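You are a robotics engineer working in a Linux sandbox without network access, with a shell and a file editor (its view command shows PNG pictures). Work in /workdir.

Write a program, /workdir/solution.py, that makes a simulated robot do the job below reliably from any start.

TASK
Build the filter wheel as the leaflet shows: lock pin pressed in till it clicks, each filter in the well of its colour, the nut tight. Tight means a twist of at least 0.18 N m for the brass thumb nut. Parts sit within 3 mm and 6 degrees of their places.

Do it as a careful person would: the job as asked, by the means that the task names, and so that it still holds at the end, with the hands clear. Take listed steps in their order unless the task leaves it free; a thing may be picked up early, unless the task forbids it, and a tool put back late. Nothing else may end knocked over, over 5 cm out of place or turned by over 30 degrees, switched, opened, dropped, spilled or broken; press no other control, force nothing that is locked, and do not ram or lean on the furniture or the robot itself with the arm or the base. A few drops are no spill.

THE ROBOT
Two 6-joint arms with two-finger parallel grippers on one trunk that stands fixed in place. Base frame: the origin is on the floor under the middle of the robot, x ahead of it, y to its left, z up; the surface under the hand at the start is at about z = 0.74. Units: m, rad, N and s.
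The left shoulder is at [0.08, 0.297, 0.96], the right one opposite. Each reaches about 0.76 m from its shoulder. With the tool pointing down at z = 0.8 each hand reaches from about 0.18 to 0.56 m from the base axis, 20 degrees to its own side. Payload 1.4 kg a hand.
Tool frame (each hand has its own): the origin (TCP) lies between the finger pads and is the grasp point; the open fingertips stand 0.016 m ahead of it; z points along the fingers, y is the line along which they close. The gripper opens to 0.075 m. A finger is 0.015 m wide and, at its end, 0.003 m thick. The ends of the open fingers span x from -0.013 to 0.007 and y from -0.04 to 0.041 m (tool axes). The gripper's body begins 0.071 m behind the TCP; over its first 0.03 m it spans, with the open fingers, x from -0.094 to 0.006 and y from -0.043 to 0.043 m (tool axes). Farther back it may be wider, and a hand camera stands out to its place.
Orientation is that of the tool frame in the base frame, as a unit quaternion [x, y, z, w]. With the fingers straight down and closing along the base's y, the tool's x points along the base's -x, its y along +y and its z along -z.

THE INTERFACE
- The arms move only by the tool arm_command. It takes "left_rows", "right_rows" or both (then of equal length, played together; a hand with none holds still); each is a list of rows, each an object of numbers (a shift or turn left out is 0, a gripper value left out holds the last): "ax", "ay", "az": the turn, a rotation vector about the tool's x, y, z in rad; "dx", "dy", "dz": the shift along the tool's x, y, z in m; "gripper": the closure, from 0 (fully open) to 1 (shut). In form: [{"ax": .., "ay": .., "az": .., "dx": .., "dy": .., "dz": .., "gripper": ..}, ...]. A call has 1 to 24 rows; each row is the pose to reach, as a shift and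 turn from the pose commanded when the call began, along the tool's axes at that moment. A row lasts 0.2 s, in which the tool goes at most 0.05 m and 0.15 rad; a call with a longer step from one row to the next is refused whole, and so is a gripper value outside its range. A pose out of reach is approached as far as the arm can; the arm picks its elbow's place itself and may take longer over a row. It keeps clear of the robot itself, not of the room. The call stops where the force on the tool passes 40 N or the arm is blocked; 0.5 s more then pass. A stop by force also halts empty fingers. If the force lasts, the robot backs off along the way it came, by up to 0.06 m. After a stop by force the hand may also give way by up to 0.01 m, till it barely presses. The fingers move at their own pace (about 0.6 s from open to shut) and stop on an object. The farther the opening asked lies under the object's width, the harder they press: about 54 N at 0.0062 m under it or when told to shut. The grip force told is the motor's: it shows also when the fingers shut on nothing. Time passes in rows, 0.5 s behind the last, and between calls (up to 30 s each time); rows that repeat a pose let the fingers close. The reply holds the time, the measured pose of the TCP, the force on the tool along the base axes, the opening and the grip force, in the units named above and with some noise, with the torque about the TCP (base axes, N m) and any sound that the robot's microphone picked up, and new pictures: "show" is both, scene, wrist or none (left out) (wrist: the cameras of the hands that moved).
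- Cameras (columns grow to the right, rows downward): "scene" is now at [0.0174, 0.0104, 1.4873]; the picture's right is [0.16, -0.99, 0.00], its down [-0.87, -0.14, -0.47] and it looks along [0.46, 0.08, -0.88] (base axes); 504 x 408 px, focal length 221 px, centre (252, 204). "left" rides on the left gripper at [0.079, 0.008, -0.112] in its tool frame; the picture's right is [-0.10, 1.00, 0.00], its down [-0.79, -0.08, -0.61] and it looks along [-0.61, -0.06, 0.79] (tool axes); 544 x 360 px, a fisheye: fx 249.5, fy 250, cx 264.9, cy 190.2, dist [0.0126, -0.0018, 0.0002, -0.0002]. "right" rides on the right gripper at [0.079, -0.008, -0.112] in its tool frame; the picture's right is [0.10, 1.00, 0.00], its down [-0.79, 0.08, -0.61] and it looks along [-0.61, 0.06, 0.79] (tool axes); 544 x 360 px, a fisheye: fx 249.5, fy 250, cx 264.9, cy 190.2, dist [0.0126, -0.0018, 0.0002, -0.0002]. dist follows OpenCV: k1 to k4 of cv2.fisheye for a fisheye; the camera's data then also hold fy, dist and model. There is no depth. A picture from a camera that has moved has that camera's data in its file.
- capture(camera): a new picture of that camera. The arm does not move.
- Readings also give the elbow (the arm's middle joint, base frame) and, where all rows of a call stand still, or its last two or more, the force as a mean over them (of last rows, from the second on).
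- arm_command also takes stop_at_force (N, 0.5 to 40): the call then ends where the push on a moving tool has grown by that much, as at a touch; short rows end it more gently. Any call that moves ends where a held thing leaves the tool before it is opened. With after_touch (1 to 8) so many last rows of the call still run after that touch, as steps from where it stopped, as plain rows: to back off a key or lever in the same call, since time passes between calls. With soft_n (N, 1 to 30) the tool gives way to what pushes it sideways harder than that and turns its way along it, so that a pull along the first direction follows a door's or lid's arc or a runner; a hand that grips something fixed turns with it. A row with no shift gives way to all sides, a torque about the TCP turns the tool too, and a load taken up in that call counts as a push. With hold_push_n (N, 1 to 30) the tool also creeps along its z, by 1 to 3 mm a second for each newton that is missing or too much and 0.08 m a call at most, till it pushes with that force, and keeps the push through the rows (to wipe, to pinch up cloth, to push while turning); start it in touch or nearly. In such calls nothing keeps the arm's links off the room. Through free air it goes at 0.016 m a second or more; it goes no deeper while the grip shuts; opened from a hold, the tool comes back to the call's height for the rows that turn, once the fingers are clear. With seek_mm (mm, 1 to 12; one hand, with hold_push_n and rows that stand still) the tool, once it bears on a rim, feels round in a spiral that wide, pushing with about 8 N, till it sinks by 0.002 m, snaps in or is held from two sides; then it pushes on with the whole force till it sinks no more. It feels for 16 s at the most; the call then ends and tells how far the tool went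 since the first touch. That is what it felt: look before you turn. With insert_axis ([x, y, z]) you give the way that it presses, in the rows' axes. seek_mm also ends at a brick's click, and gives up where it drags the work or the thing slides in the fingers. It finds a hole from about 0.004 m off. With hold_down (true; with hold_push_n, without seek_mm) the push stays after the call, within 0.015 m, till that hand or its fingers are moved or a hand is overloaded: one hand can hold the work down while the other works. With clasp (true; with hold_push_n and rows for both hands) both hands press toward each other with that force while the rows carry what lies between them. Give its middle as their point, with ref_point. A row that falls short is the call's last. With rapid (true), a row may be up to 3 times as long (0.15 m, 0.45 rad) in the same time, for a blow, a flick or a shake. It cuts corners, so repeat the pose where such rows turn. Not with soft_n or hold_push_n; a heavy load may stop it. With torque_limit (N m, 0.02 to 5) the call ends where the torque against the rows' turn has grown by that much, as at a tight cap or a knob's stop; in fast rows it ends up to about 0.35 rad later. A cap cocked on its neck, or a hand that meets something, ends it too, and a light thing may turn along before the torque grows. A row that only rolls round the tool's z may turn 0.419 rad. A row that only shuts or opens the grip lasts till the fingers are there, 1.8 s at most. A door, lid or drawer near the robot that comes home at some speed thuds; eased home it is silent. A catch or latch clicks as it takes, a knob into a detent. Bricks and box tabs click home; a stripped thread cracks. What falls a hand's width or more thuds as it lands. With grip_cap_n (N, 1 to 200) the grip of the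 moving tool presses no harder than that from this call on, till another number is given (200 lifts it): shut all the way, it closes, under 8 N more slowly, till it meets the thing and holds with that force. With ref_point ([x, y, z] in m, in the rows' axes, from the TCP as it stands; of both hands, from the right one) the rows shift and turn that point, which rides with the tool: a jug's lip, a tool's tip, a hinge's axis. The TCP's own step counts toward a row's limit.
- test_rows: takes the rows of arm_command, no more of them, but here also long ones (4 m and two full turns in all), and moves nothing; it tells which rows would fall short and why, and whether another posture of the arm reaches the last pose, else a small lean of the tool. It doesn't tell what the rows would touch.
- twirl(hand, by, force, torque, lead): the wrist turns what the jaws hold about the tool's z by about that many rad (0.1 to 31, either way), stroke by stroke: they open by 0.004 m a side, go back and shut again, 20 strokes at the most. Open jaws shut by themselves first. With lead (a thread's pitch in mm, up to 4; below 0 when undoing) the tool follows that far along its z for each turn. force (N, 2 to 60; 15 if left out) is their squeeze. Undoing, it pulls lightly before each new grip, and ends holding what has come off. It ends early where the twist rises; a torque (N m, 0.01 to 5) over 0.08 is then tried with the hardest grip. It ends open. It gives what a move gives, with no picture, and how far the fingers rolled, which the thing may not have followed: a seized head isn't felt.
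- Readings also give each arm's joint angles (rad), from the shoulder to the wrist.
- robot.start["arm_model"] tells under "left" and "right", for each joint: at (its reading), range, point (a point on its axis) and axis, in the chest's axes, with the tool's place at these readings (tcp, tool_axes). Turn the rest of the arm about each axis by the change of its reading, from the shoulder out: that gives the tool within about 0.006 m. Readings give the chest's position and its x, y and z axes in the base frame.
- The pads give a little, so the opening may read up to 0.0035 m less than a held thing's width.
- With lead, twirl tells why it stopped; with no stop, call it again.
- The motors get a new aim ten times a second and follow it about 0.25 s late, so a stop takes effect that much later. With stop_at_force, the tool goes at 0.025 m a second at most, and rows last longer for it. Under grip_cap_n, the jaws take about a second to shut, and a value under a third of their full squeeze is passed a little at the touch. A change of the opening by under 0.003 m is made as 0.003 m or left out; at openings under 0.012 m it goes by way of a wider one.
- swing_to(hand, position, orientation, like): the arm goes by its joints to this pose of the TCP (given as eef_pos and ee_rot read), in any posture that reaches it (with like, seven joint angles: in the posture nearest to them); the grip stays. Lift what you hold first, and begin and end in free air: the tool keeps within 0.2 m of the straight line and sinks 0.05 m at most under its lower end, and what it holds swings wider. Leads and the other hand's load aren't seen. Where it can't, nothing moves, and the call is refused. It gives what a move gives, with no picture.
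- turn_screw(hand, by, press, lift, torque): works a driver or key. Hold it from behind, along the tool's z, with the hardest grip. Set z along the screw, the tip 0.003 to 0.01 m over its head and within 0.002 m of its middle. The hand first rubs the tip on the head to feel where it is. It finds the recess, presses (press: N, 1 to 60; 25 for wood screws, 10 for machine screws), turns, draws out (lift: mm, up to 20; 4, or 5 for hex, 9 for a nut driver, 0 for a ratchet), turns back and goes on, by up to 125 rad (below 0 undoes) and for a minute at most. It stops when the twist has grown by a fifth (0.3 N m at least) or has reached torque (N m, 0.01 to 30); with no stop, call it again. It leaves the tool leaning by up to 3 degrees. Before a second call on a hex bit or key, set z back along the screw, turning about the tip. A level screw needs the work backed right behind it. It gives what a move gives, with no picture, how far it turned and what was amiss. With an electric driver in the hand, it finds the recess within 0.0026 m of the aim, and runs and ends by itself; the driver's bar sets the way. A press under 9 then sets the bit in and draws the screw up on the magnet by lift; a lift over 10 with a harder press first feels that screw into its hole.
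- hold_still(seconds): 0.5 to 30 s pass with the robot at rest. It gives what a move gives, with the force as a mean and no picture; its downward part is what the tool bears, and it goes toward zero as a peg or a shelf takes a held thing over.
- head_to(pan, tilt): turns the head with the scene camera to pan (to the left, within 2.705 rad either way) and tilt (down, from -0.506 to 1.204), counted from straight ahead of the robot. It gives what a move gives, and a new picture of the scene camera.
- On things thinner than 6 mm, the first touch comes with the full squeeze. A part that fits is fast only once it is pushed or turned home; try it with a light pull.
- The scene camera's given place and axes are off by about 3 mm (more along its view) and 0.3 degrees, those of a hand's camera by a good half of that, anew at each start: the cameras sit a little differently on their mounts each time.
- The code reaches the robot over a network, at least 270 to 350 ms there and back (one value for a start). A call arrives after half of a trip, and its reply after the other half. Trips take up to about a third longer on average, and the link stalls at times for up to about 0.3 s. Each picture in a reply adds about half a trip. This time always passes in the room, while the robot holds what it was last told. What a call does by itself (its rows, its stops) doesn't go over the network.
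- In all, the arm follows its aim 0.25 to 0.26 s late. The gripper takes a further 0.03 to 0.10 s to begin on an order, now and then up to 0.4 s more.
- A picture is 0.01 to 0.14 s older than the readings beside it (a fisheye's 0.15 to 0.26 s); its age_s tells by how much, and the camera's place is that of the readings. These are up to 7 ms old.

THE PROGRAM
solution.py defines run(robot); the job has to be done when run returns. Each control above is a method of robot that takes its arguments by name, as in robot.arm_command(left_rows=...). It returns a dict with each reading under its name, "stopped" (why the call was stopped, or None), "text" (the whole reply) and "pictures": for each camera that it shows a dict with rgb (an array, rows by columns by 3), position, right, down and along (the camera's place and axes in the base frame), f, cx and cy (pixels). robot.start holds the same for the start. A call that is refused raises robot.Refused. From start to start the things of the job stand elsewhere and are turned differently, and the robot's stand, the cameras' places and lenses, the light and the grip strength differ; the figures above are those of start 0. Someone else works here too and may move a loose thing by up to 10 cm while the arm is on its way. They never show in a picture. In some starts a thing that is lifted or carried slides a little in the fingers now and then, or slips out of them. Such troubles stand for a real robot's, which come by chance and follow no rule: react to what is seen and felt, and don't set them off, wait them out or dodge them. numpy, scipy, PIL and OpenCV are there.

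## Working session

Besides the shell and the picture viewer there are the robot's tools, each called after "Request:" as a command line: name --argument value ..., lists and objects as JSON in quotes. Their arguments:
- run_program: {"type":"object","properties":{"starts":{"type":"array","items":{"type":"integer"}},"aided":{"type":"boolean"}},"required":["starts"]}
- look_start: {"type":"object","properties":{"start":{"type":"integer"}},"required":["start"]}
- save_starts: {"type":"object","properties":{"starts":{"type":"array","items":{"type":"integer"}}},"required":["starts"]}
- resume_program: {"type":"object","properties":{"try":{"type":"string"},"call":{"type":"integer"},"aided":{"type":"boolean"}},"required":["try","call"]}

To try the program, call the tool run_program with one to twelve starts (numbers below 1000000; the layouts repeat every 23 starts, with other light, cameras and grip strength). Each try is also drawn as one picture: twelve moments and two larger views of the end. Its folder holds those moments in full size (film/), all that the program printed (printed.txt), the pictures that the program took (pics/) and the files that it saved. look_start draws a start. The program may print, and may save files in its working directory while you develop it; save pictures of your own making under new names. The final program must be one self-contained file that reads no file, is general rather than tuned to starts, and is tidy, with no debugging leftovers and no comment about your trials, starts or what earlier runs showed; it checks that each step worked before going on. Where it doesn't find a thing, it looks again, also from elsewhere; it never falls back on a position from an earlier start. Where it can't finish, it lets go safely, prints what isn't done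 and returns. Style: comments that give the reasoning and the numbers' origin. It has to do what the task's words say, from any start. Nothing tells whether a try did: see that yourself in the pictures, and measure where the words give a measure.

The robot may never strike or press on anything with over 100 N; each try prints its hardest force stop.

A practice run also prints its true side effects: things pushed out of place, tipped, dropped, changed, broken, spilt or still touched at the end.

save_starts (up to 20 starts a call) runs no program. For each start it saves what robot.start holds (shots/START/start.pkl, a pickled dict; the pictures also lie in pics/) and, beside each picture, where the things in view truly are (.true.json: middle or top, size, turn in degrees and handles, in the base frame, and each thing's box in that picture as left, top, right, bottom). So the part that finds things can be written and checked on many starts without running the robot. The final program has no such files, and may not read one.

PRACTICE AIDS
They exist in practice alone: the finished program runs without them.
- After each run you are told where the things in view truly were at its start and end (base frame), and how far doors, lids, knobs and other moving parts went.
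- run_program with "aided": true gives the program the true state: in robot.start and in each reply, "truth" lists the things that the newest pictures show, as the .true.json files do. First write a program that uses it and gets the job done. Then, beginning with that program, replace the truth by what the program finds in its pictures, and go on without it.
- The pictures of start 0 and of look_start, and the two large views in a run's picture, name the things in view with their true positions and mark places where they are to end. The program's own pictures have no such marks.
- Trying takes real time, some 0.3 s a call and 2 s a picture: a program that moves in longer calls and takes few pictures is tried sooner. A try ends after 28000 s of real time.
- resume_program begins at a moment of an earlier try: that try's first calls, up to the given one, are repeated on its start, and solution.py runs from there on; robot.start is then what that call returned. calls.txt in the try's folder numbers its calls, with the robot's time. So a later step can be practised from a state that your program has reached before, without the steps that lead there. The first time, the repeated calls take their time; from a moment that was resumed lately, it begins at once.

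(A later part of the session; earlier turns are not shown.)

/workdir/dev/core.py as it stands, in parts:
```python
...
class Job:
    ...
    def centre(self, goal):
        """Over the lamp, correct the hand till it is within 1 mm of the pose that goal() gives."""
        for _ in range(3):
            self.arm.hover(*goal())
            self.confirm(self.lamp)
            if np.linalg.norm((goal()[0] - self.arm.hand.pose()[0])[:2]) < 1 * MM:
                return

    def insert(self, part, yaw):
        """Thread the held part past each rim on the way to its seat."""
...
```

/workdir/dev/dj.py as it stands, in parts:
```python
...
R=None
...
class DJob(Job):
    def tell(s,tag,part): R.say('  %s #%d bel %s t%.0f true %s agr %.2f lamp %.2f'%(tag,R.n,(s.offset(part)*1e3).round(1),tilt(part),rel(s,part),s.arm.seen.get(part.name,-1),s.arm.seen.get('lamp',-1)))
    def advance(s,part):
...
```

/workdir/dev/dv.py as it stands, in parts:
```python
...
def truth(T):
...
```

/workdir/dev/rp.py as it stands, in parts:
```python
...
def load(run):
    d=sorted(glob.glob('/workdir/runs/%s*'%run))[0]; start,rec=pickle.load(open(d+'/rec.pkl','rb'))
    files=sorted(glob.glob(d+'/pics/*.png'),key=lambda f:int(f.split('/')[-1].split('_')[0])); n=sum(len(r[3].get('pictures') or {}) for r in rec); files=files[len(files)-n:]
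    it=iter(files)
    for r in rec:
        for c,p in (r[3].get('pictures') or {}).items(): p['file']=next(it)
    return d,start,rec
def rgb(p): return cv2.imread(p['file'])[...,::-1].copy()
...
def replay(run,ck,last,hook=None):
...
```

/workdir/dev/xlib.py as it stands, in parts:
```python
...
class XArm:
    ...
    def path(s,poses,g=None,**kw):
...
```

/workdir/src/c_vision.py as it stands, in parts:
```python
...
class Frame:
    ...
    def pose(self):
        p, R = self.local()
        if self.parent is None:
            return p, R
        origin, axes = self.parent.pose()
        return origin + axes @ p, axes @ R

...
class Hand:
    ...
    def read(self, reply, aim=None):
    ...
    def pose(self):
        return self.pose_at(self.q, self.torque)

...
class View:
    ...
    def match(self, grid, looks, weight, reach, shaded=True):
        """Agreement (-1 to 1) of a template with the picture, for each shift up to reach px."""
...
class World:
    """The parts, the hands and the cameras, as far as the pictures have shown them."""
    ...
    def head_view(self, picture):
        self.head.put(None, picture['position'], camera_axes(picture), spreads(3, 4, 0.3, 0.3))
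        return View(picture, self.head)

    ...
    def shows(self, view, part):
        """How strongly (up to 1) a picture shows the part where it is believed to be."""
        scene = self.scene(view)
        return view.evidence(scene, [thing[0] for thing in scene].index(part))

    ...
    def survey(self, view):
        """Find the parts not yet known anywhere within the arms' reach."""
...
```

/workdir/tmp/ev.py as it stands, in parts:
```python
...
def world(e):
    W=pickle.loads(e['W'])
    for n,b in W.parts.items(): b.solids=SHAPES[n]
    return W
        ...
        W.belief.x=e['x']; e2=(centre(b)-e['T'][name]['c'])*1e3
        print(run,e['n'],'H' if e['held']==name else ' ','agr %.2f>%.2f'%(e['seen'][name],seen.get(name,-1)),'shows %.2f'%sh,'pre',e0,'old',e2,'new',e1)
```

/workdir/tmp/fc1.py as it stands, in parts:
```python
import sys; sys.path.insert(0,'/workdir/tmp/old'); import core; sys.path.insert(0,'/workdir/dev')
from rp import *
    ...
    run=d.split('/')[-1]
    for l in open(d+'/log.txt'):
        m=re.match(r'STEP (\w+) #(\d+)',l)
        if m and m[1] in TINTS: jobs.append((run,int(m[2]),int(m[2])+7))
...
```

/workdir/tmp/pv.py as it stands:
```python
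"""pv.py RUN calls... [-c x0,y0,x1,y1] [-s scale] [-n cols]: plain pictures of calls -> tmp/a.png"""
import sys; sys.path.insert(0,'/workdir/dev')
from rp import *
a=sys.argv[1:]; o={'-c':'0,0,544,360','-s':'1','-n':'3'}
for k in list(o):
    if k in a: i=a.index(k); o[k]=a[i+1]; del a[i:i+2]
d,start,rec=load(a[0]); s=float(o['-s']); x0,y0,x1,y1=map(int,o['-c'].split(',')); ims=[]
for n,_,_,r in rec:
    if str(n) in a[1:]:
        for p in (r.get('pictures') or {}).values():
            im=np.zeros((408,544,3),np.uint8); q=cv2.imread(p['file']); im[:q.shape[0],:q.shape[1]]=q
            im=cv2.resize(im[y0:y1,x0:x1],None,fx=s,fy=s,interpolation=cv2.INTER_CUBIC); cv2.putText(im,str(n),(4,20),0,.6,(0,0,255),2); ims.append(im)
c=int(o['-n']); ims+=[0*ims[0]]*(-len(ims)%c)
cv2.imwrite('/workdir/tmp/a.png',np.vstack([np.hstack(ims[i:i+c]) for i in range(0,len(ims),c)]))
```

Request:
run_program --starts '[37,26,25,31,23,24,29,30]' --aided true

```text
start 37: the program ran to its end; ended at 2035 s after 574 calls; force stops 0; side effects: none; picture: runs/039_start37/film.png
truly, at the start (base frame, m): filter viewer lamp middle [0.51, -0.012, 0.792], turned -90.0 degrees; opal diffuser middle [0.438, 0.138, 0.746], turned 25.0 degrees; brass collar middle [0.52, 0.453, 0.747], turned 11.0 degrees; filter turret middle [0.582, 0.254, 0.757], turned 69.0 degrees; red filter cell middle [0.581, -0.202, 0.748], turned 17.0 degrees; orange filter cell middle [0.638, -0.063, 0.748], turned 95.0 degrees; yellow filter cell middle [0.522, -0.241, 0.748], turned 42.0 degrees; green filter cell middle [0.607, -0.34, 0.748], turned -158.0 degrees; blue filter cell middle [0.671, -0.001, 0.748], turned -174.0 degrees; purple filter cell middle [0.38, -0.087, 0.748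], turned -174.0 degrees; keeper ring middle [0.416, -0.232, 0.747], turned -94.0 degrees; thick washer middle [0.382, -0.324, 0.745], turned 46.0 degrees; brass thumb nut middle [0.548, -0.316, 0.747], turned 57.0 degrees; lock pin middle [0.446, 0.434, 0.747], turned -130.0 degrees; pin holder middle [0.425, 0.325, 0.75], turned -90.0 degrees
truly, at the end (base frame, m): filter viewer lamp middle [0.51, -0.012, 0.792], turned -90.0 degrees; filter turret middle [0.51, -0.02, 0.809], turned -90.0 degrees; red filter cell middle [0.458, -0.01, 0.804], turned 47.0 degrees; orange filter cell middle [0.483, -0.055, 0.804], turned 85.0 degrees; yellow filter cell middle [0.535, -0.055, 0.804], turned 62.0 degrees; green filter cell middle [0.562, -0.01, 0.804], turned -128.0 degrees; blue filter cell middle [0.536, 0.035, 0.804], turned 174.0 degrees; purple filter cell middle [0.484, 0.035, 0.804], turned -154.0 degrees; keeper ring middle [0.51, -0.01, 0.819], turned -73.0 degrees; thick washer middle [0.509, -0.01, 0.832], turned 126.0 degrees; brass thumb nut middle [0.51, -0.01, 0.844], turned 76.0 degrees; lock pin middle [0.51, -0.098, 0.798], turned -67.0 degrees; pin holder middle [0.425, 0.325, 0.75], turned -90.0 degrees
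ok 13

start 26: the program ran to its end; ended at 1596 s after 463 calls; force stops 0; side effects: none; picture: runs/039_start26/film.png
truly, at the start (base frame, m): filter viewer lamp middle [0.529, 0.069, 0.792], turned -84.0 degrees; opal diffuser middle [0.463, 0.498, 0.746], turned -121.0 degrees; brass collar middle [0.421, 0.294, 0.747], turned 22.0 degrees; filter turret middle [0.581, 0.322, 0.757], turned 103.0 degrees; red filter cell middle [0.41, -0.203, 0.748], turned -71.0 degrees; orange filter cell middle [0.567, -0.267, 0.748], turned 70.0 degrees; yellow filter cell middle [0.396, -0.015, 0.748], turned 12.0 degrees; green filter cell middle [0.467, -0.371, 0.748], turned -11.0 degrees; blue filter cell middle [0.682, -0.007, 0.748], turned 61.0 degrees; purple filter cell middle [0.533, -0.177, 0.748], turned 178.0 degrees; keeper ring middle [0.448, -0.105, 0.747], turned -89.0 degrees; thick washer middle [0.757, -0.159, 0.745], turned -62.0 degrees; brass thumb nut middle [0.675, -0.098, 0.747], turned -96.0 degrees; lock pin middle [0.384, 0.157, 0.747], turned -121.0 degrees; pin holder middle [0.425, 0.425, 0.75], turned -90.0 degrees
truly, at the end (base frame, m): filter viewer lamp middle [0.529, 0.069, 0.792], turned -84.0 degrees; filter turret middle [0.53, 0.061, 0.809], turned -84.0 degrees; red filter cell middle [0.478, 0.065, 0.804], turned -50.0 degrees; orange filter cell middle [0.508, 0.023, 0.804], turned 110.0 degrees; yellow filter cell middle [0.56, 0.029, 0.804], turned 22.0 degrees; green filter cell middle [0.581, 0.076, 0.804], turned 28.0 degrees; blue filter cell middle [0.55, 0.119, 0.804], turned 91.0 degrees; purple filter cell middle [0.499, 0.113, 0.804], turned -152.0 degrees; keeper ring middle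 [0.53, 0.071, 0.819], turned -69.0 degrees; thick washer middle [0.529, 0.071, 0.832], turned -34.0 degrees; brass thumb nut middle [0.529, 0.071, 0.844], turned -90.0 degrees; lock pin middle [0.538, -0.016, 0.798], turned 150.0 degrees; pin holder middle [0.425, 0.425, 0.75], turned -90.0 degrees
ok 13

start 25: the program ran to its end; ended at 1355 s after 393 calls; force stops 0; side effects: none; picture: runs/039_start25/film.png
truly, at the start (base frame, m): filter viewer lamp middle [0.469, 0.117, 0.792], turned 169.0 degrees; opal diffuser middle [0.354, 0.337, 0.746], turned 56.0 degrees; brass collar middle [0.464, 0.552, 0.747], turned -87.0 degrees; filter turret middle [0.53, 0.427, 0.757], turned 15.0 degrees; red filter cell middle [0.415, -0.052, 0.748], turned -152.0 degrees; orange filter cell middle [0.476, -0.035, 0.748], turned -92.0 degrees; yellow filter cell middle [0.568, -0.081, 0.748], turned -156.0 degrees; green filter cell middle [0.387, -0.133, 0.748], turned 177.0 degrees; blue filter cell middle [0.461, -0.112, 0.748], turned 121.0 degrees; purple filter cell middle [0.676, -0.091, 0.748], turned -174.0 degrees; keeper ring middle [0.521, -0.343, 0.747], turned 155.0 degrees; thick washer middle [0.353, -0.21, 0.745], turned 20.0 degrees; brass thumb nut middle [0.48, -0.251, 0.747], turned 30.0 degrees; lock pin middle [0.339, 0.266, 0.747], turned -160.0 degrees; pin holder middle [0.375, 0.475, 0.75], turned -90.0 degrees
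truly, at the end (base frame, m): filter viewer lamp middle [0.469, 0.117, 0.792], turned 169.0 degrees; filter turret middle [0.461, 0.118, 0.809], turned 169.0 degrees; red filter cell middle [0.48, 0.167, 0.804], turned -133.0 degrees; orange filter cell middle [0.431, 0.151, 0.804], turned -72.0 degrees; yellow filter cell middle [0.422, 0.099, 0.804], turned -126.0 degrees; green filter cell middle [0.461, 0.065, 0.804], turned -163.0 degrees; blue filter cell middle [0.51, 0.083, 0.804], turned 141.0 degrees; purple filter cell middle [0.52, 0.134, 0.804], turned -161.0 degrees; keeper ring middle [0.47, 0.116, 0.819], turned -155.0 degrees; thick washer middle [0.47, 0.117, 0.832], turned 60.0 degrees; brass thumb nut middle [0.471, 0.116, 0.844], turned 51.0 degrees; lock pin middle [0.384, 0.133, 0.798], turned -147.0 degrees; pin holder middle [0.375, 0.475, 0.75], turned -90.0 degrees
ok 13

start 31: the program ran to its end; ended at 1460 s after 419 calls; force stops 0; side effects: none; picture: runs/039_start31/film.png
truly, at the start (base frame, m): filter viewer lamp middle [0.46, 0.138, 0.792], turned -90.0 degrees; opal diffuser middle [0.341, 0.343, 0.746], turned -18.0 degrees; brass collar middle [0.47, 0.597, 0.747], turned -165.0 degrees; filter turret middle [0.535, 0.382, 0.757], turned 169.0 degrees; red filter cell middle [0.407, -0.032, 0.748], turned -29.0 degrees; orange filter cell middle [0.546, -0.15, 0.748], turned 140.0 degrees; yellow filter cell middle [0.346, -0.004, 0.748], turned 49.0 degrees; green filter cell middle [0.416, -0.29, 0.748], turned 85.0 degrees; blue filter cell middle [0.595, 0.138, 0.748], turned 5.0 degrees; purple filter cell middle [0.509, -0.089, 0.748], turned -120.0 degrees; keeper ring middle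 [0.392, -0.212, 0.747], turned 168.0 degrees; thick washer middle [0.617, 0.047, 0.745], turned -62.0 degrees; brass thumb nut middle [0.602, -0.012, 0.747], turned -30.0 degrees; lock pin middle [0.363, 0.427, 0.747], turned -130.0 degrees; pin holder middle [0.365, 0.467, 0.75], turned -61.0 degrees
truly, at the end (base frame, m): filter viewer lamp middle [0.46, 0.138, 0.792], turned -90.0 degrees; filter turret middle [0.46, 0.13, 0.809], turned -90.0 degrees; red filter cell middle [0.408, 0.141, 0.804], turned 101.0 degrees; orange filter cell middle [0.433, 0.095, 0.804], turned 170.0 degrees; yellow filter cell middle [0.485, 0.095, 0.804], turned -21.0 degrees; green filter cell middle [0.511, 0.141, 0.804], turned 95.0 degrees; blue filter cell middle [0.486, 0.185, 0.804], turned 34.0 degrees; purple filter cell middle [0.433, 0.186, 0.804], turned -110.0 degrees; keeper ring middle [0.46, 0.141, 0.819], turned -152.0 degrees; thick washer middle [0.46, 0.14, 0.832], turned -42.0 degrees; brass thumb nut middle [0.46, 0.14, 0.844], turned -10.0 degrees; pin holder middle [0.365, 0.467, 0.75], turned -61.0 degrees
ok 13

start 23: the program ran to its end; ended at 1512 s after 431 calls; force stops 0; side effects: turret pin holder was pushed out of place; picture: runs/039_start23/film.png
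truly, at the start (base frame, m): filter viewer lamp middle [0.46, 0.138, 0.792], turned -90.0 degrees; opal diffuser middle [0.389, 0.555, 0.746], turned -51.0 degrees; brass collar middle [0.34, 0.252, 0.747], turned -180.0 degrees; filter turret middle [0.523, 0.385, 0.757], turned 8.0 degrees; red filter cell middle [0.479, -0.048, 0.748], turned 124.0 degrees; orange filter cell middle [0.39, -0.056, 0.748], turned -25.0 degrees; yellow filter cell middle [0.419, -0.004, 0.748], turned 89.0 degrees; green filter cell middle [0.626, -0.212, 0.748], turned -44.0 degrees; blue filter cell middle [0.333, -0.029, 0.748], turned 163.0 degrees; purple filter cell middle [0.326, 0.14, 0.748], turned 173.0 degrees; keeper ring middle [0.46, -0.148, 0.747], turned 44.0 degrees; thick washer middle [0.304, -0.123, 0.745], turned -109.0 degrees; brass thumb nut middle [0.703, -0.15, 0.747], turned 90.0 degrees; lock pin middle [0.332, 0.202, 0.747], turned -86.0 degrees; pin holder middle [0.375, 0.475, 0.75], turned -90.0 degrees; leaflet middle [0.742, 0.215, 0.873], turned -88.0 degrees
truly, at the end (base frame, m): filter viewer lamp middle [0.46, 0.138, 0.792], turned -90.0 degrees; filter turret middle [0.46, 0.129, 0.809], turned -90.0 degrees; red filter cell middle [0.408, 0.14, 0.804], turned 134.0 degrees; orange filter cell middle [0.433, 0.095, 0.804], turned -3.0 degrees; yellow filter cell middle [0.485, 0.095, 0.804], turned 99.0 degrees; green filter cell middle [0.512, 0.14, 0.804], turned 17.0 degrees; blue filter cell middle [0.486, 0.184, 0.804], turned -78.0 degrees; purple filter cell middle [0.434, 0.185, 0.804], turned 172.0 degrees; keeper ring middle [0.46, 0.14, 0.819], turned 74.0 degrees; thick washer middle [0.46, 0.14, 0.832], turned -68.0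 degrees; brass thumb nut middle [0.46, 0.14, 0.844], turned 115.0 degrees; pin holder middle [0.312, 0.417, 0.75], turned -91.0 degrees
ok 13

start 24: the program ran to its end; ended at 1384 s after 405 calls; force stops 0; side effects: none; picture: runs/039_start24/film.png
truly, at the start (base frame, m): filter viewer lamp middle [0.438, 0.213, 0.792], turned -95.0 degrees; opal diffuser middle [0.27, 0.183, 0.746], turned -63.0 degrees; brass collar middle [0.309, 0.366, 0.747], turned -36.0 degrees; filter turret middle [0.483, 0.491, 0.757], turned 67.0 degrees; red filter cell middle [0.595, 0.216, 0.748], turned 74.0 degrees; orange filter cell middle [0.551, -0.207, 0.748], turned -45.0 degrees; yellow filter cell middle [0.451, -0.075, 0.748], turned 27.0 degrees; green filter cell middle [0.431, -0.193, 0.748], turned -157.0 degrees; blue filter cell middle [0.285, -0.097, 0.748], turned 112.0 degrees; purple filter cell middle [0.558, 0.018, 0.748], turned -178.0 degrees; keeper ring middle [0.363, 0.014, 0.747], turned -66.0 degrees; thick washer middle [0.264, -0.02, 0.745], turned -53.0 degrees; brass thumb nut middle [0.352, -0.115, 0.747], turned 110.0 degrees; lock pin middle [0.287, 0.434, 0.747], turned 34.0 degrees; pin holder middle [0.325, 0.525, 0.75], turned -90.0 degrees
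truly, at the end (base frame, m): filter viewer lamp middle [0.438, 0.213, 0.792], turned -95.0 degrees; filter turret middle [0.437, 0.204, 0.809], turned -94.0 degrees; red filter cell middle [0.386, 0.219, 0.804], turned 74.0 degrees; orange filter cell middle [0.408, 0.171, 0.804], turned -6.0 degrees; yellow filter cell middle [0.46, 0.168, 0.804], turned 46.0 degrees; green filter cell middle [0.49, 0.21, 0.804], turned -117.0 degrees; blue filter cell middle [0.467, 0.258, 0.804], turned -138.0 degrees; purple filter cell middle [0.415, 0.261, 0.804], turned -158.0 degrees; keeper ring middle [0.438, 0.215, 0.819], turned -36.0 degrees; thick washer middle [0.437, 0.214, 0.832], turned -2.0 degrees; brass thumb nut middle [0.438, 0.215, 0.844], turned 142.0 degrees; pin holder middle [0.325, 0.525, 0.75], turned -90.0 degrees
ok 13

start 29: the program ran to its end; ended at 1604 s after 487 calls; force stops 0; side effects: none; picture: runs/039_start29/film.png
truly, at the start (base frame, m): filter viewer lamp middle [0.522, 0.1, 0.792], turned -95.0 degrees; opal diffuser middle [0.379, -0.007, 0.746], turned -31.0 degrees; brass collar middle [0.495, 0.544, 0.747], turned -48.0 degrees; filter turret middle [0.595, 0.323, 0.757], turned -6.0 degrees; red filter cell middle [0.523, -0.219, 0.748], turned -164.0 degrees; orange filter cell middle [0.409, -0.19, 0.748], turned 179.0 degrees; yellow filter cell middle [0.54, -0.126, 0.748], turned 150.0 degrees; green filter cell middle [0.515, -0.071, 0.748], turned 175.0 degrees; blue filter cell middle [0.558, -0.303, 0.748], turned -69.0 degrees; purple filter cell middle [0.401, -0.247, 0.748], turned -41.0 degrees; keeper ring middle [0.37, -0.099, 0.747], turned 72.0 degrees; thick washer middle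 [0.665, -0.203, 0.745], turned -104.0 degrees; brass thumb nut middle [0.596, -0.148, 0.747], turned 160.0 degrees; lock pin middle [0.408, 0.324, 0.747], turned 136.0 degrees; pin holder middle [0.425, 0.425, 0.75], turned -90.0 degrees
truly, at the end (base frame, m): filter viewer lamp middle [0.522, 0.1, 0.792], turned -95.0 degrees; filter turret middle [0.521, 0.092, 0.809], turned -94.0 degrees; red filter cell middle [0.47, 0.105, 0.804], turned -133.0 degrees; orange filter cell middle [0.493, 0.059, 0.804], turned -161.0 degrees; yellow filter cell middle [0.544, 0.055, 0.804], turned 171.0 degrees; green filter cell middle [0.574, 0.098, 0.804], turned 174.0 degrees; blue filter cell middle [0.551, 0.145, 0.804], turned -19.0 degrees; purple filter cell middle [0.5, 0.149, 0.804], turned -1.0 degrees; keeper ring middle [0.522, 0.102, 0.819], turned 102.0 degrees; thick washer middle [0.522, 0.102, 0.832], turned -74.0 degrees; brass thumb nut middle [0.522, 0.102, 0.844], turned 170.0 degrees; pin holder middle [0.425, 0.425, 0.75], turned -90.0 degrees
ok 13

start 30: the program ran to its end; ended at 1587 s after 453 calls; force stops 0; side effects: none; picture: runs/039_start30/film.png
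truly, at the start (base frame, m): filter viewer lamp middle [0.4, 0.24, 0.792], turned 179.0 degrees; opal diffuser middle [0.487, 0.378, 0.746], turned -113.0 degrees; brass collar middle [0.352, 0.368, 0.747], turned -18.0 degrees; filter turret middle [0.544, 0.54, 0.757], turned -171.0 degrees; red filter cell middle [0.432, 0.098, 0.748], turned 48.0 degrees; orange filter cell middle [0.594, 0.138, 0.748], turned 59.0 degrees; yellow filter cell middle [0.478, -0.132, 0.748], turned -26.0 degrees; green filter cell middle [0.377, -0.109, 0.748], turned 111.0 degrees; blue filter cell middle [0.496, 0.104, 0.748], turned 180.0 degrees; purple filter cell middle [0.55, 0.226, 0.748], turned 83.0 degrees; keeper ring middle [0.385, -0.012, 0.747], turned -110.0 degrees; thick washer middle [0.48, -0.031, 0.745], turned -83.0 degrees; brass thumb nut middle [0.53, -0.186, 0.747], turned -107.0 degrees; lock pin middle [0.299, 0.403, 0.747], turned -120.0 degrees; pin holder middle [0.375, 0.525, 0.75], turned -90.0 degrees
truly, at the end (base frame, m): filter viewer lamp middle [0.4, 0.24, 0.792], turned 179.0 degrees; filter turret middle [0.392, 0.24, 0.809], turned 179.0 degrees; red filter cell middle [0.403, 0.292, 0.804], turned 76.0 degrees; orange filter cell middle [0.358, 0.267, 0.804], turned 9.0 degrees; yellow filter cell middle [0.357, 0.215, 0.804], turned 14.0 degrees; green filter cell middle [0.401, 0.189, 0.804], turned 141.0 degrees; blue filter cell middle [0.446, 0.213, 0.804], turned -70.0 degrees; purple filter cell middle [0.447, 0.265, 0.804], turned -177.0 degrees; keeper ring middle [0.402, 0.24, 0.819], turned -131.0 degrees; thick washer middle [0.402, 0.24, 0.832], turned -54.0 degrees; brass thumb nut middle [0.402, 0.24, 0.844],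 turned -58.0 degrees; lock pin middle [0.314, 0.242, 0.798], turned -110.0 degrees; pin holder middle [0.375, 0.525, 0.75], turned -90.0 degrees
ok 13
```

```bash
cd /workdir; for s in 37 26 25 31 23 24 29 30; do echo "== $s"; ./L 039_start$s -s 170 | grep -v -E "heard: a click|snap" ; done
```

```text
== 37
>> Setback: the collar stays on a rim
 SLIDE left [-1.04 -5.91 -0.  ] [0.01 0.04 0.  ] {'c': array([ 0.67, -0.  ,  0.75]), 'yaw': -174.0, 'tilt': 0, 'z': [0.74, 0.756]}
 SLIDE left [-1.04 -5.91 -0.  ] [0.01 0.04 0.  ] {'c': array([0.67, 0.  , 0.75]), 'yaw': -175.0, 'tilt': 0, 'z': [0.74, 0.756]}
 SLIDE right [ 1.04  5.91 -0.  ] [-0.01 -0.04  0.  ] {'c': array([0.67, 0.  , 0.75]), 'yaw': -176.0, 'tilt': 0, 'z': [0.74, 0.756]}
 SLIDE left [-1.04 -5.91 -0.  ] [0.01 0.04 0.  ] {'c': array([ 0.67, -0.01,  0.75]), 'yaw': -176.0, 'tilt': 0, 'z': [0.74, 0.756]}
  seated blue False 0.00 #279 bel [-0.  0.  0.] t0 true [ 0.   0.  -0.2] t0 agr -1.00 lamp 0.73
>> Setback: the blue is not where it was
 LOCATE blue {'c': array([0.54, 0.04, 0.8 ]), 'yaw': 174.0, 'tilt': 0, 'z': [0.796, 0.812]}
 located [-8.4  4.1 -1.4] tilt 1 {'c': array([0.54, 0.04, 0.8 ]), 'yaw': 174.0, 'tilt': 0, 'z': [0.796, 0.812]}
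END ok done 13 calls 574 real 4537 | tur [0. 0. 0.] t0 pin [ 0.  -0.  -0.5] t0 pur [ 0.  -0.  -0.2] t0 blu [ 0.   0.  -0.2] t0 gre [ 0.   0.  -0.2] t0 yel [-0.  -1.  -0.2
  #549  right=24 torque_limit=0.2 t 1978.0 STOP stopped in row 23 (right hand): the torque grew by the amount asked; the commanded pose is now the measured one stopped in
== 26
  seated blue False 0.00 #149 bel [0. 0. 0.] t0 true [ 0.4 -1.  -0.2] t0 agr -1.00 lamp 0.73
>> Setback: the blue is not where it was
 LOCATE blue {'c': array([0.55, 0.12, 0.8 ]), 'yaw': 91.0, 'tilt': 0, 'z': [0.796, 0.812]}
 located [ 4.9 -0.1  1.2] tilt 1 {'c': array([0.55, 0.12, 0.8 ]), 'yaw': 91.0, 'tilt': 0, 'z': [0.796, 0.812]}
 SLIDE right [ 0.  0. -0.] [-0.04 -0.    0.  ] {'c': array([ 0.76, -0.16,  0.74]), 'yaw': -62.0, 'tilt': 0, 'z': [0.74, 0.75]}
 SLIDE right [ 0.  0. -0.] [-0.04 -0.    0.  ] {'c': array([ 0.75, -0.16,  0.74]), 'yaw': -63.0, 'tilt': 0, 'z': [0.74, 0.75]}
END ok done 13 calls 463 real 3596 | tur [0.1 0.2 0. ] t0 pin [-0.5  0.1 -0.5] t0 pur [ 0.1  0.8 -0.2] t0 blu [-0.5  0.1 -0.2] t0 gre [ 0.5  0.4 -0.2] t0 yel [-0.   0.6 -
  #443  left=24 torque_limit=0.2 t 1548.8 STOP stopped in row 12 (left hand): the torque grew by the amount asked; the commanded pose is now the measured one stopped in r
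== 25
END ok done 13 calls 393 real 2922 | tur [0.  0.5 0. ] t0 pin [ 0.5  0.5 -0.5] t0 pur [ 0.2 -0.4 -0.2] t0 blu [ 0.3 -0.4 -0.2] t0 gre [-0.1  0.6 -0.2] t0 yel [-0.3  0.6 -
  #371  left=24 torque_limit=0.2 t 1303.4 STOP stopped in row 17 (left hand): the torque grew by the amount asked; the commanded pose is now the measured one stopped in r
== 31
 LOCATE pin {'c': array([0.36, 0.43, 0.75]), 'yaw': -130.0, 'tilt': 80, 'z': [0.736, 0.758]}
 located [ 1.4 -0.5 -1.7] tilt 90 {'c': array([0.36, 0.43, 0.75]), 'yaw': -130.0, 'tilt': 80, 'z': [0.736, 0.758]}
  seated pin False 0.00 #257 bel [ 0.3  0.1 -0.9] t1 true [ 0.  -0.  -0.5] t0 agr -1.00 lamp 0.88
END ok done 13 calls 419 real 3010 | tur [0. 0. 0.] t0 pin [ 0.  -0.  -0.5] t0 pur [-1.  -1.  -0.2] t0 blu [ 0.  -0.  -0.2] t0 gre [-1.  -1.  -0.2] t0 yel [-0.  -1.  -0.2
  #398  left=23 torque_limit=0.2 t 1405.0 STOP stopped in row 19 (left hand): the torque grew by the amount asked; the commanded pose is now the measured one stopped in r
== 23
>> Setback: that is the washer, not the diffuser
 SLIDE left [ 0.01  0.01 -0.  ] [-0.08 -0.06  0.  ] {'c': array([0.33, 0.2 , 0.75]), 'yaw': -86.0, 'tilt': 90, 'z': [0.74, 0.754]}
>> Setback: the pin is not where it was
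 LOCATE pin {'c': array([0.33, 0.2 , 0.75]), 'yaw': -86.0, 'tilt': 90, 'z': [0.74, 0.754]}
 located [ 3.3  0.5 -0.2] tilt 90 {'c': array([0.33, 0.2 , 0.75]), 'yaw': -86.0, 'tilt': 90, 'z': [0.74, 0.754]}
  seated pin False 0.00 #263 bel [ 0.   0.  -0.8] t0 true [ 0.  -0.  -0.5] t0 agr -1.00 lamp 0.89
END ok done 13 calls 431 real 3398 | tur [ 1. -0.  0.] t0 pin [ 0.  -0.  -0.5] t0 pur [ 0.  -0.  -0.2] t0 blu [ 1.  -0.  -0.2] t0 gre [-0.  -0.  -0.2] t0 yel [-0.  -1.  -
  #407  left=24 torque_limit=0.2 t 1452.8 STOP stopped in row 7 (left hand): the torque grew by the amount asked; the commanded pose is now the measured one stopped in ro
== 24
  seated pin False 0.00 #244 bel [ 0.1 -0.  -0.9] t0 true [ 0.3  0.5 -0.5] t0 agr -1.00 lamp 0.81
END ok done 13 calls 405 real 3135 | tur [ 1.1 -0.4  0. ] t0 pin [ 0.3  0.5 -0.5] t0 pur [ 1.2 -1.1 -0.2] t0 blu [-0.3 -1.  -0.2] t0 gre [ 0.5  0.1 -0.2] t0 yel [-0.1 -0.
  #378  left=24 torque_limit=0.2 t 1321.1 STOP stopped in row 5 (left hand): the torque grew by the amount asked; the commanded pose is now the measured one stopped in ro
== 29
>> Setback: that is the washer, not the diffuser
  seated pin False 0.00 #264 bel [ 0.   0.1 -0.5] t0 true [ 0.3  0.5 -0.5] t0 agr -1.00 lamp 0.86
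END ok done 13 calls 487 real 3370 | tur [ 0.1 -0.5  0. ] t0 pin [ 0.3  0.5 -0.5] t0 pur [ 0.1 -0.2 -0.2] t0 blu [-0.3 -1.  -0.2] t0 gre [-0.5 -0.  -0.2] t0 yel [-0.1 -0.
  #467  left=24 torque_limit=0.2 t 1553.3 STOP stopped in row 16 (left hand): the torque grew by the amount asked; the commanded pose is now the measured one stopped in r
== 30
 LOCATE pin {'c': array([0.3 , 0.4 , 0.75]), 'yaw': -120.0, 'tilt': 90, 'z': [0.739, 0.755]}
 located [-1.4  2.5 -0.1] tilt 90 {'c': array([0.3 , 0.4 , 0.75]), 'yaw': -120.0, 'tilt': 90, 'z': [0.739, 0.755]}
END ok done 13 calls 453 real 3414 | tur [-0.   0.1  0. ] t0 pin [ 0.  -0.5 -0.5] t0 pur [ 0.5  0.2 -0.2] t0 blu [ 0.6  0.2 -0.2] t0 gre [ 0.1 -1.  -0.2] t0 yel [-0.5 -0.
  #426  left=24 torque_limit=0.2 t 1520.2 STOP stopped in row 8 (left hand): the torque grew by the amount asked; the commanded pose is now the measured one stopped in ro
```

```bash
cd /workdir; cat > tmp/tr.py <<'E'
"""tr.py RUN NAME: calls at which a part's true pose changed"""
import sys; sys.path.insert(0,'/workdir/dev')
from rp import *
d,start,rec=load(sys.argv[1]); last=None
for n,nm,k,r in rec:
    T=truth(r.get('truth') or []).get(sys.argv[2])
    if T is not None:
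        if last is None or np.linalg.norm(T['c']-last[1])>.0015 or T['tilt']!=last[2]: print(n,(T['c']*1e3).round(),T['yaw'],T['tilt'],'last seen',last and last[0])
        last=n,T['c'],T['tilt']
E
python3 tmp/tr.py 039_start23 holder; ./L 039_start23 | head -50 | cut -c1-170
```

```text
1 [375. 475. 750.] -90.0 0 last seen None
88 [378. 477. 750.] -90.0 0 last seen 87
89 [316. 420. 750.] -90.0 0 last seen 88
90 [312. 417. 750.] -91.0 0 last seen 89
STEP collar #3 err [ 5. -0.  0.]
 grip left merit 2.2 tilt 0>0 to [0.46 0.14 0.79]
  held #9 lean -0 open 22.4 agr 0.56 err [ 4.9  0.3 -0.1] tilt 1 true 0
  above #15 bel [-0.8 -0.4 75. ] t0 true [-0. -1. 75.] t2 agr 0.50 lamp 0.89
  lower #16 bel [-0.4 -0.6 55.5] t0 true [-0. -1. 56.] t2 agr 0.48 lamp 0.90
  above #17 bel [-0.8  0.6 57.5] t0 true [-1.  1. 58.] t2 agr 0.52 lamp 0.89
  lower #18 bel [ 0.  -0.  33.8] t0 true [ 0.  0. 34.] t2 agr 0.51 lamp 0.90
  above #18 bel [ 0.  -0.  33.8] t0 true [ 0.  0. 34.] t2 agr 0.51 lamp 0.90
  lower #19 bel [0.1 0.1 0.1] t0 true [0. 0. 1.] t2 agr 0.51 lamp 0.89
  seated collar True 0.53 #22 bel [-0.1 -0.3 -0.2] t0 true [0. 0. 0.] t0 agr 0.57 lamp 0.88
STEP diffuser #22 err [ -81. -676.   -1.]
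 grip left merit 2.2 tilt 0>0 to [0.41 0.14 0.78]
  confirm #26 diffuser 0.63 [ -80.7 -677.    -0.8]
>> Setback: that is the washer, not the diffuser
RECOVER #26 that is the washer, not the diffuser
STEP diffuser #31 err [ 4. -1.  0.]
 grip left merit 2.4 tilt 0>0 to [0.41 0.14 0.78]
  held #37 lean -0 open 35.0 agr 0.72 err [3.6 0.4 0. ] tilt 1 true 0
  above #42 bel [ 0.7 -0.6 11.9] t0 true [ 1. -0. 13.] t1 agr 0.90 lamp 0.88
  lower #43 bel [-0.1  0.5  0.6] t0 true [-0.  1.  1.] t1 agr 0.91 lamp 0.88
  seated diffuser True 0.31 #46 bel [-0.2 -0.3 -0.1] t0 true [-0. -0.  0.] t0 agr 0.88 lamp 0.88
  seated collar True 0.56 #48 bel [ 0.1 -0.3 -0.2] t0 true [0. 0. 0.] t0 agr 0.61 lamp 0.90
  seated diffuser True 0.27 #48 bel [-0.2 -0.2 -0.1] t0 true [-0. -0.  0.] t0 agr 0.85 lamp 0.90
STEP turret #48 err [ 2. -1. -0.]
 grip left merit 3.0 tilt 0>0 to [0.46 0.14 0.81]
  held #55 lean 10 open 29.4 agr 0.87 err [ 2.   0.3 -0.7] tilt 0 true 0
  above #59 bel [ 0.6 -0.7 59.4] t0 true [ 0.5 -0.9 59. ] t1 agr 0.73 lamp 0.76
  lower #60 bel [-0.8 -2.  43.3] t1 true [-0.5 -1.9 43. ] t1 agr 0.73 lamp 0.78
  above #61 bel [ 0.1 -0.1 43.3] t0 true [ 0.5  0.1 43. ] t1 agr 0.74 lamp 0.78
  lower #62 bel [ 0.1  0.2 26.3] t1 true [ 0.5  0.1 27. ] t1 agr 0.75 lamp 0.79
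  above #62 bel [ 0.1  0.2 26.3] t1 true [ 0.5  0.1 27. ] t1 agr 0.75 lamp 0.79
  lower #63 bel [-0.1 -0.  -0.6] t0 true [0.5 0.1 0. ] t1 agr 0.79 lamp 0.83
  seated turret True 0.60 #66 bel [ 0.1 -0.2 -0.4] t0 true [0.5 0.1 0. ] t0 agr 0.78 lamp 0.82
STEP pin #66 err [ 51. 254.  -1.]
 aligned #66-78 true 0.0
  confirm #81 pin 0.62 [ 51.1 254.   -0.6]
 SLIDE left [ 0.01  0.01 -0.  ] [-0.08 -0.06  0.  ] {'c': array([0.33, 0.2 , 0.75]), 'yaw': -86.0, 'tilt': 90, 'z': [0.74, 0.754]}
  confirm #91 pin 0.30 [-22.7 198.2  -0.6]
>> Setback: the pin is not where it was
RECOVER #91 the pin is not where it was
 LOCATE pin {'c': array([0.33, 0.2 , 0.75]), 'yaw': -86.0, 'tilt': 90, 'z': [0.74, 0.754]}
  inspect #97 0.74 [339.55 211.12   0.  ] tilt 90
 located [ 3.3  0.5 -0.2] tilt 90 {'c': array([0.33, 0.2 , 0.75]), 'yaw': -86.0, 'tilt': 90, 'z': [0.74, 0.754]}
STEP pin #107 err [ 3.  1. -0.]
 aligned #107-107 true 0.0
 grip left merit 1.4 tilt -90>0 to [0.46 0.05 0.81]
  held #117 lean -37 open 12.6 agr 0.61 err [ 2.   1.1 -0.2] tilt 90 true 90
  above #124 bel [-0.3 -0.2 23. ] t0 true [-1.  -1.  23.5] t1 agr 0.75 lamp 0.76
  lower #125 bel [-0.5 -0.  10.1] t1 true [ 0.  -1.  10.5] t3 agr 0.76 lamp 0.75
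  above #125 bel [-0.5 -0.  10.1] t1 true [ 0.  -1.  10.5] t3 agr 0.76 lamp 0.75
```

```bash
cd /workdir; cp runs/039_start23/core_used.py tmp/old/core.py; python3 tmp/pv.py 039_start23 3 81 84 85 -c 0,0,544,380 -s 1.3 -n 2
```

```text
(no output)
```

View /workdir/tmp/a.png

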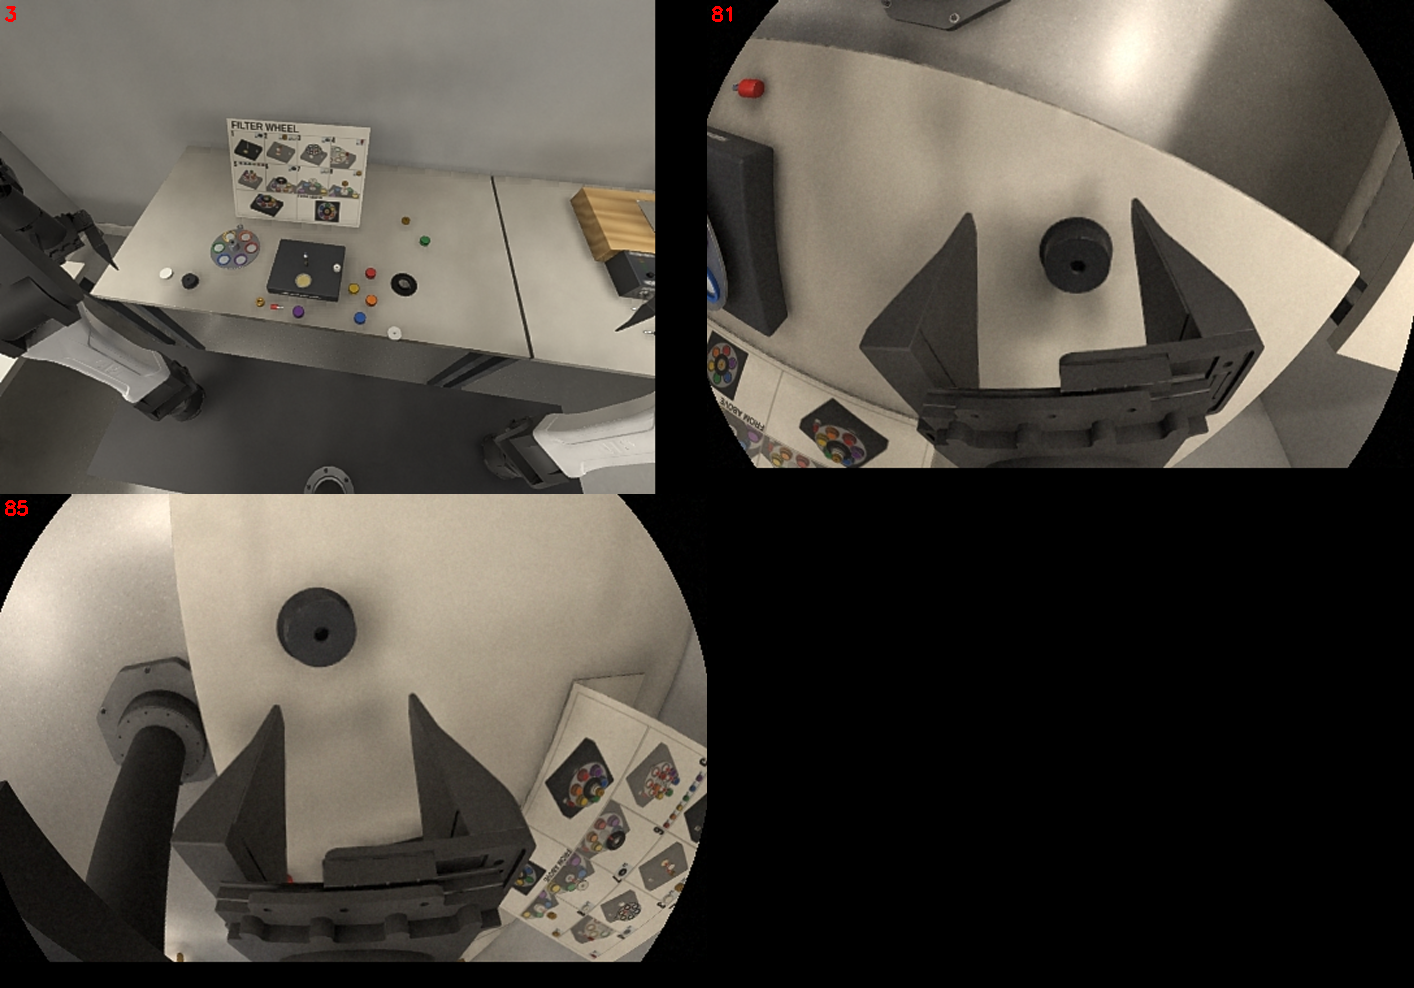

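```bash
cd /workdir; cat > tmp/sv1.py <<'E'
import sys; sys.path.insert(0,'/workdir/dev')
from rp import *
d,start,rec=load(sys.argv[1]); r=[r for r in rec if r[1]=='head_to'][0][3]; p=r['pictures']['scene']; p['rgb']=rgb(p); T=truth(r['truth'])
W=World(start); v=W.head_view(p); c=World.candidates
def cand(s,view,part,*a,**k):
    f=c(s,view,part,*a,**k)
    def near(x): n=min(T,key=lambda n:np.linalg.norm(T[n]['c'][:2]-x.place[:2])); return '%s+%.0f'%(n,np.linalg.norm(T[n]['c'][:2]-x.place[:2])*1e3)
    print(part.name,' '.join('%.2f %s'%(x.score,near(x)) for x in f[:6])); return f
World.candidates=cand; W.survey(v)
for n,b in W.parts.items():
    if n in T: print(n,b.known and ((centre(b)-T[n]['c'])*1e3).round(),end='; ')
E
OMP_NUM_THREADS=1 python3 tmp/sv1.py 039_start23; echo; cat > tmp/e11.py <<'E'
import sys; sys.path.insert(0,'/workdir/tmp/old'); import core; sys.path.insert(0,'/workdir/dev')
from rp import *
name=sys.argv[4]
def hook(job,arm,R,p):
    b=job.parts[name]
    if b.known: print(R.n,'agr %.2f'%arm.seen.get(name,-1),'shows %.2f'%job.world.shows(arm.view,b),(b.pose()[0]*1e3).round())
replay(sys.argv[1],int(sys.argv[2]),int(sys.argv[3]),hook)
E
OMP_NUM_THREADS=1 python3 tmp/e11.py 039_start23 66 91 pin
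```

```text
lamp 0.89 lamp+5 0.37 turret+9 0.34 turret+227
turret 0.80 turret+8 0.28 keeper+20 0.14 holder+15
leaflet 0.51 lamp+212 0.29 turret+173
collar 0.91 nut+10 0.86 collar+6 0.77 red+7 0.74 green+7 0.72 orange+6 0.66 yellow+6
diffuser 0.80 diffuser+8 0.73 keeper+4 0.56 washer+5
pin 0.71 nut+10 0.58 red+12 0.57 collar+3 0.57 orange+12 0.52 yellow+10 0.49 green+7
holder 0.94 holder+7 0.81 green+9 0.77 red+11 0.74 nut+8 0.69 blue+6 0.69 orange+10
purple 0.85 purple+4 0.85 blue+6 0.82 red+6 0.79 green+7 0.74 nut+8 0.73 orange+6
blue 0.93 blue+6 0.84 green+7 0.80 purple+4 0.72 holder+8 0.68 red+6 0.68 nut+13
green 0.93 green+7 0.81 blue+6 0.81 nut+8 0.72 red+6 0.72 holder+8 0.70 collar+7
yellow 0.91 orange+6 0.91 yellow+6 0.85 red+6 0.83 nut+8 0.78 collar+6 0.77 green+7
orange 0.94 orange+6 0.91 red+6 0.88 yellow+6 0.85 nut+8 0.79 collar+6 0.76 green+7
red 0.93 red+6 0.90 orange+6 0.87 nut+8 0.79 yellow+6 0.76 collar+6 0.76 purple+5
keeper 0.94 keeper+8 0.64 holder+8 0.48 green+15 0.47 red+12
washer 0.82 diffuser+8 0.71 keeper+4 0.51 washer+5
nut 0.95 nut+8 0.85 collar+3 0.83 red+7 0.80 orange+6 0.80 green+7 0.74 yellow+6
lamp [ 5. -1.  0.]; turret [6. 1. 0.]; collar [ 5. -0.  0.]; diffuser [ -81. -678.    0.]; pin [ 50. 254.   0.]; holder [ 5. -0.  0.]; purple [6. 0. 0.]; blue [ 6. -0.  0.]; green [ 8. -0.  0.]; yellow [7. 1. 0.]; orange [ 6. -1.  0.]; red [ 7. -0.  0.]; keeper [ 5. -0.  0.]; washer [ 90. 678.   0.]; nut [4. 0. 1.]; 
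69 agr -1.00 shows 0.00 [400. 455. 746.]
70 agr -1.00 shows 0.00 [400. 455. 747.]
72 agr -1.00 shows 0.00 [400. 454. 747.]
73 agr -1.00 shows 0.00 [400. 454. 747.]
74 agr -1.00 shows 0.00 [400. 454. 747.]
75 agr -1.00 shows 0.00 [400. 454. 747.]
78 agr -1.00 shows 0.00 [400. 454. 747.]
81 agr 0.62 shows -0.15 [400. 455. 746.]
85 agr -1.00 shows -0.28 [352. 459. 746.]
86 agr -1.00 shows -0.25 [352. 459. 746.]
88 agr -1.00 shows -0.31 [352. 459. 746.]
```

```bash
cd /workdir; cat > tmp/cf1.py <<'E'
import sys; sys.path.insert(0,'/workdir/tmp/old'); import core; sys.path.insert(0,'/workdir/dev')
from rp import *
import re,io,contextlib
out=[]
cf=DJob.confirm
def confirm(s,part):
    if part is not s.lamp:
        T=dj.R.T.get(part.name)
        out.append((run[9:],dj.R.n,part.name,round(float(s.arm.seen.get(part.name,-1)),2),round(float(s.world.shows(s.arm.view,part)),2),round(np.linalg.norm(centre(part)-T['c'])*1e3) if T else -1))
    cf(s,part)
DJob.confirm=confirm
for run in sys.argv[2:]:
    d='/workdir/runs/'+run; L=open(d+'/log.txt').read().split('\n')
    st=[(i,int(re.match(r'STEP (\w+) #(\d+)',l)[2])) for i,l in enumerate(L) if l.startswith('STEP')]
    for (i,a),(j,b) in zip(st,st[1:]+[(len(L),st[-1][1])]):
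        h=[int(m[1]) for l in L[i:j] if (m:=re.match(r'  held #(\d+)',l))]
        try:
            with contextlib.redirect_stdout(io.StringIO()): replay(run,a,h[0]-2 if h else min(b,a+12))
        except Exception as e: print(run,a,repr(e)[:80])
pickle.dump(out,open('/workdir/tmp/cf%s.pkl'%sys.argv[1],'wb')); print(len(out))
E
export OMP_NUM_THREADS=1; (timeout 570 python3 tmp/cf1.py a 039_start37 039_start26 039_start25 039_start31 &  timeout 570 python3 tmp/cf1.py b 039_start23 039_start24 039_start29 039_start30; wait)
```

```text
130
139
```

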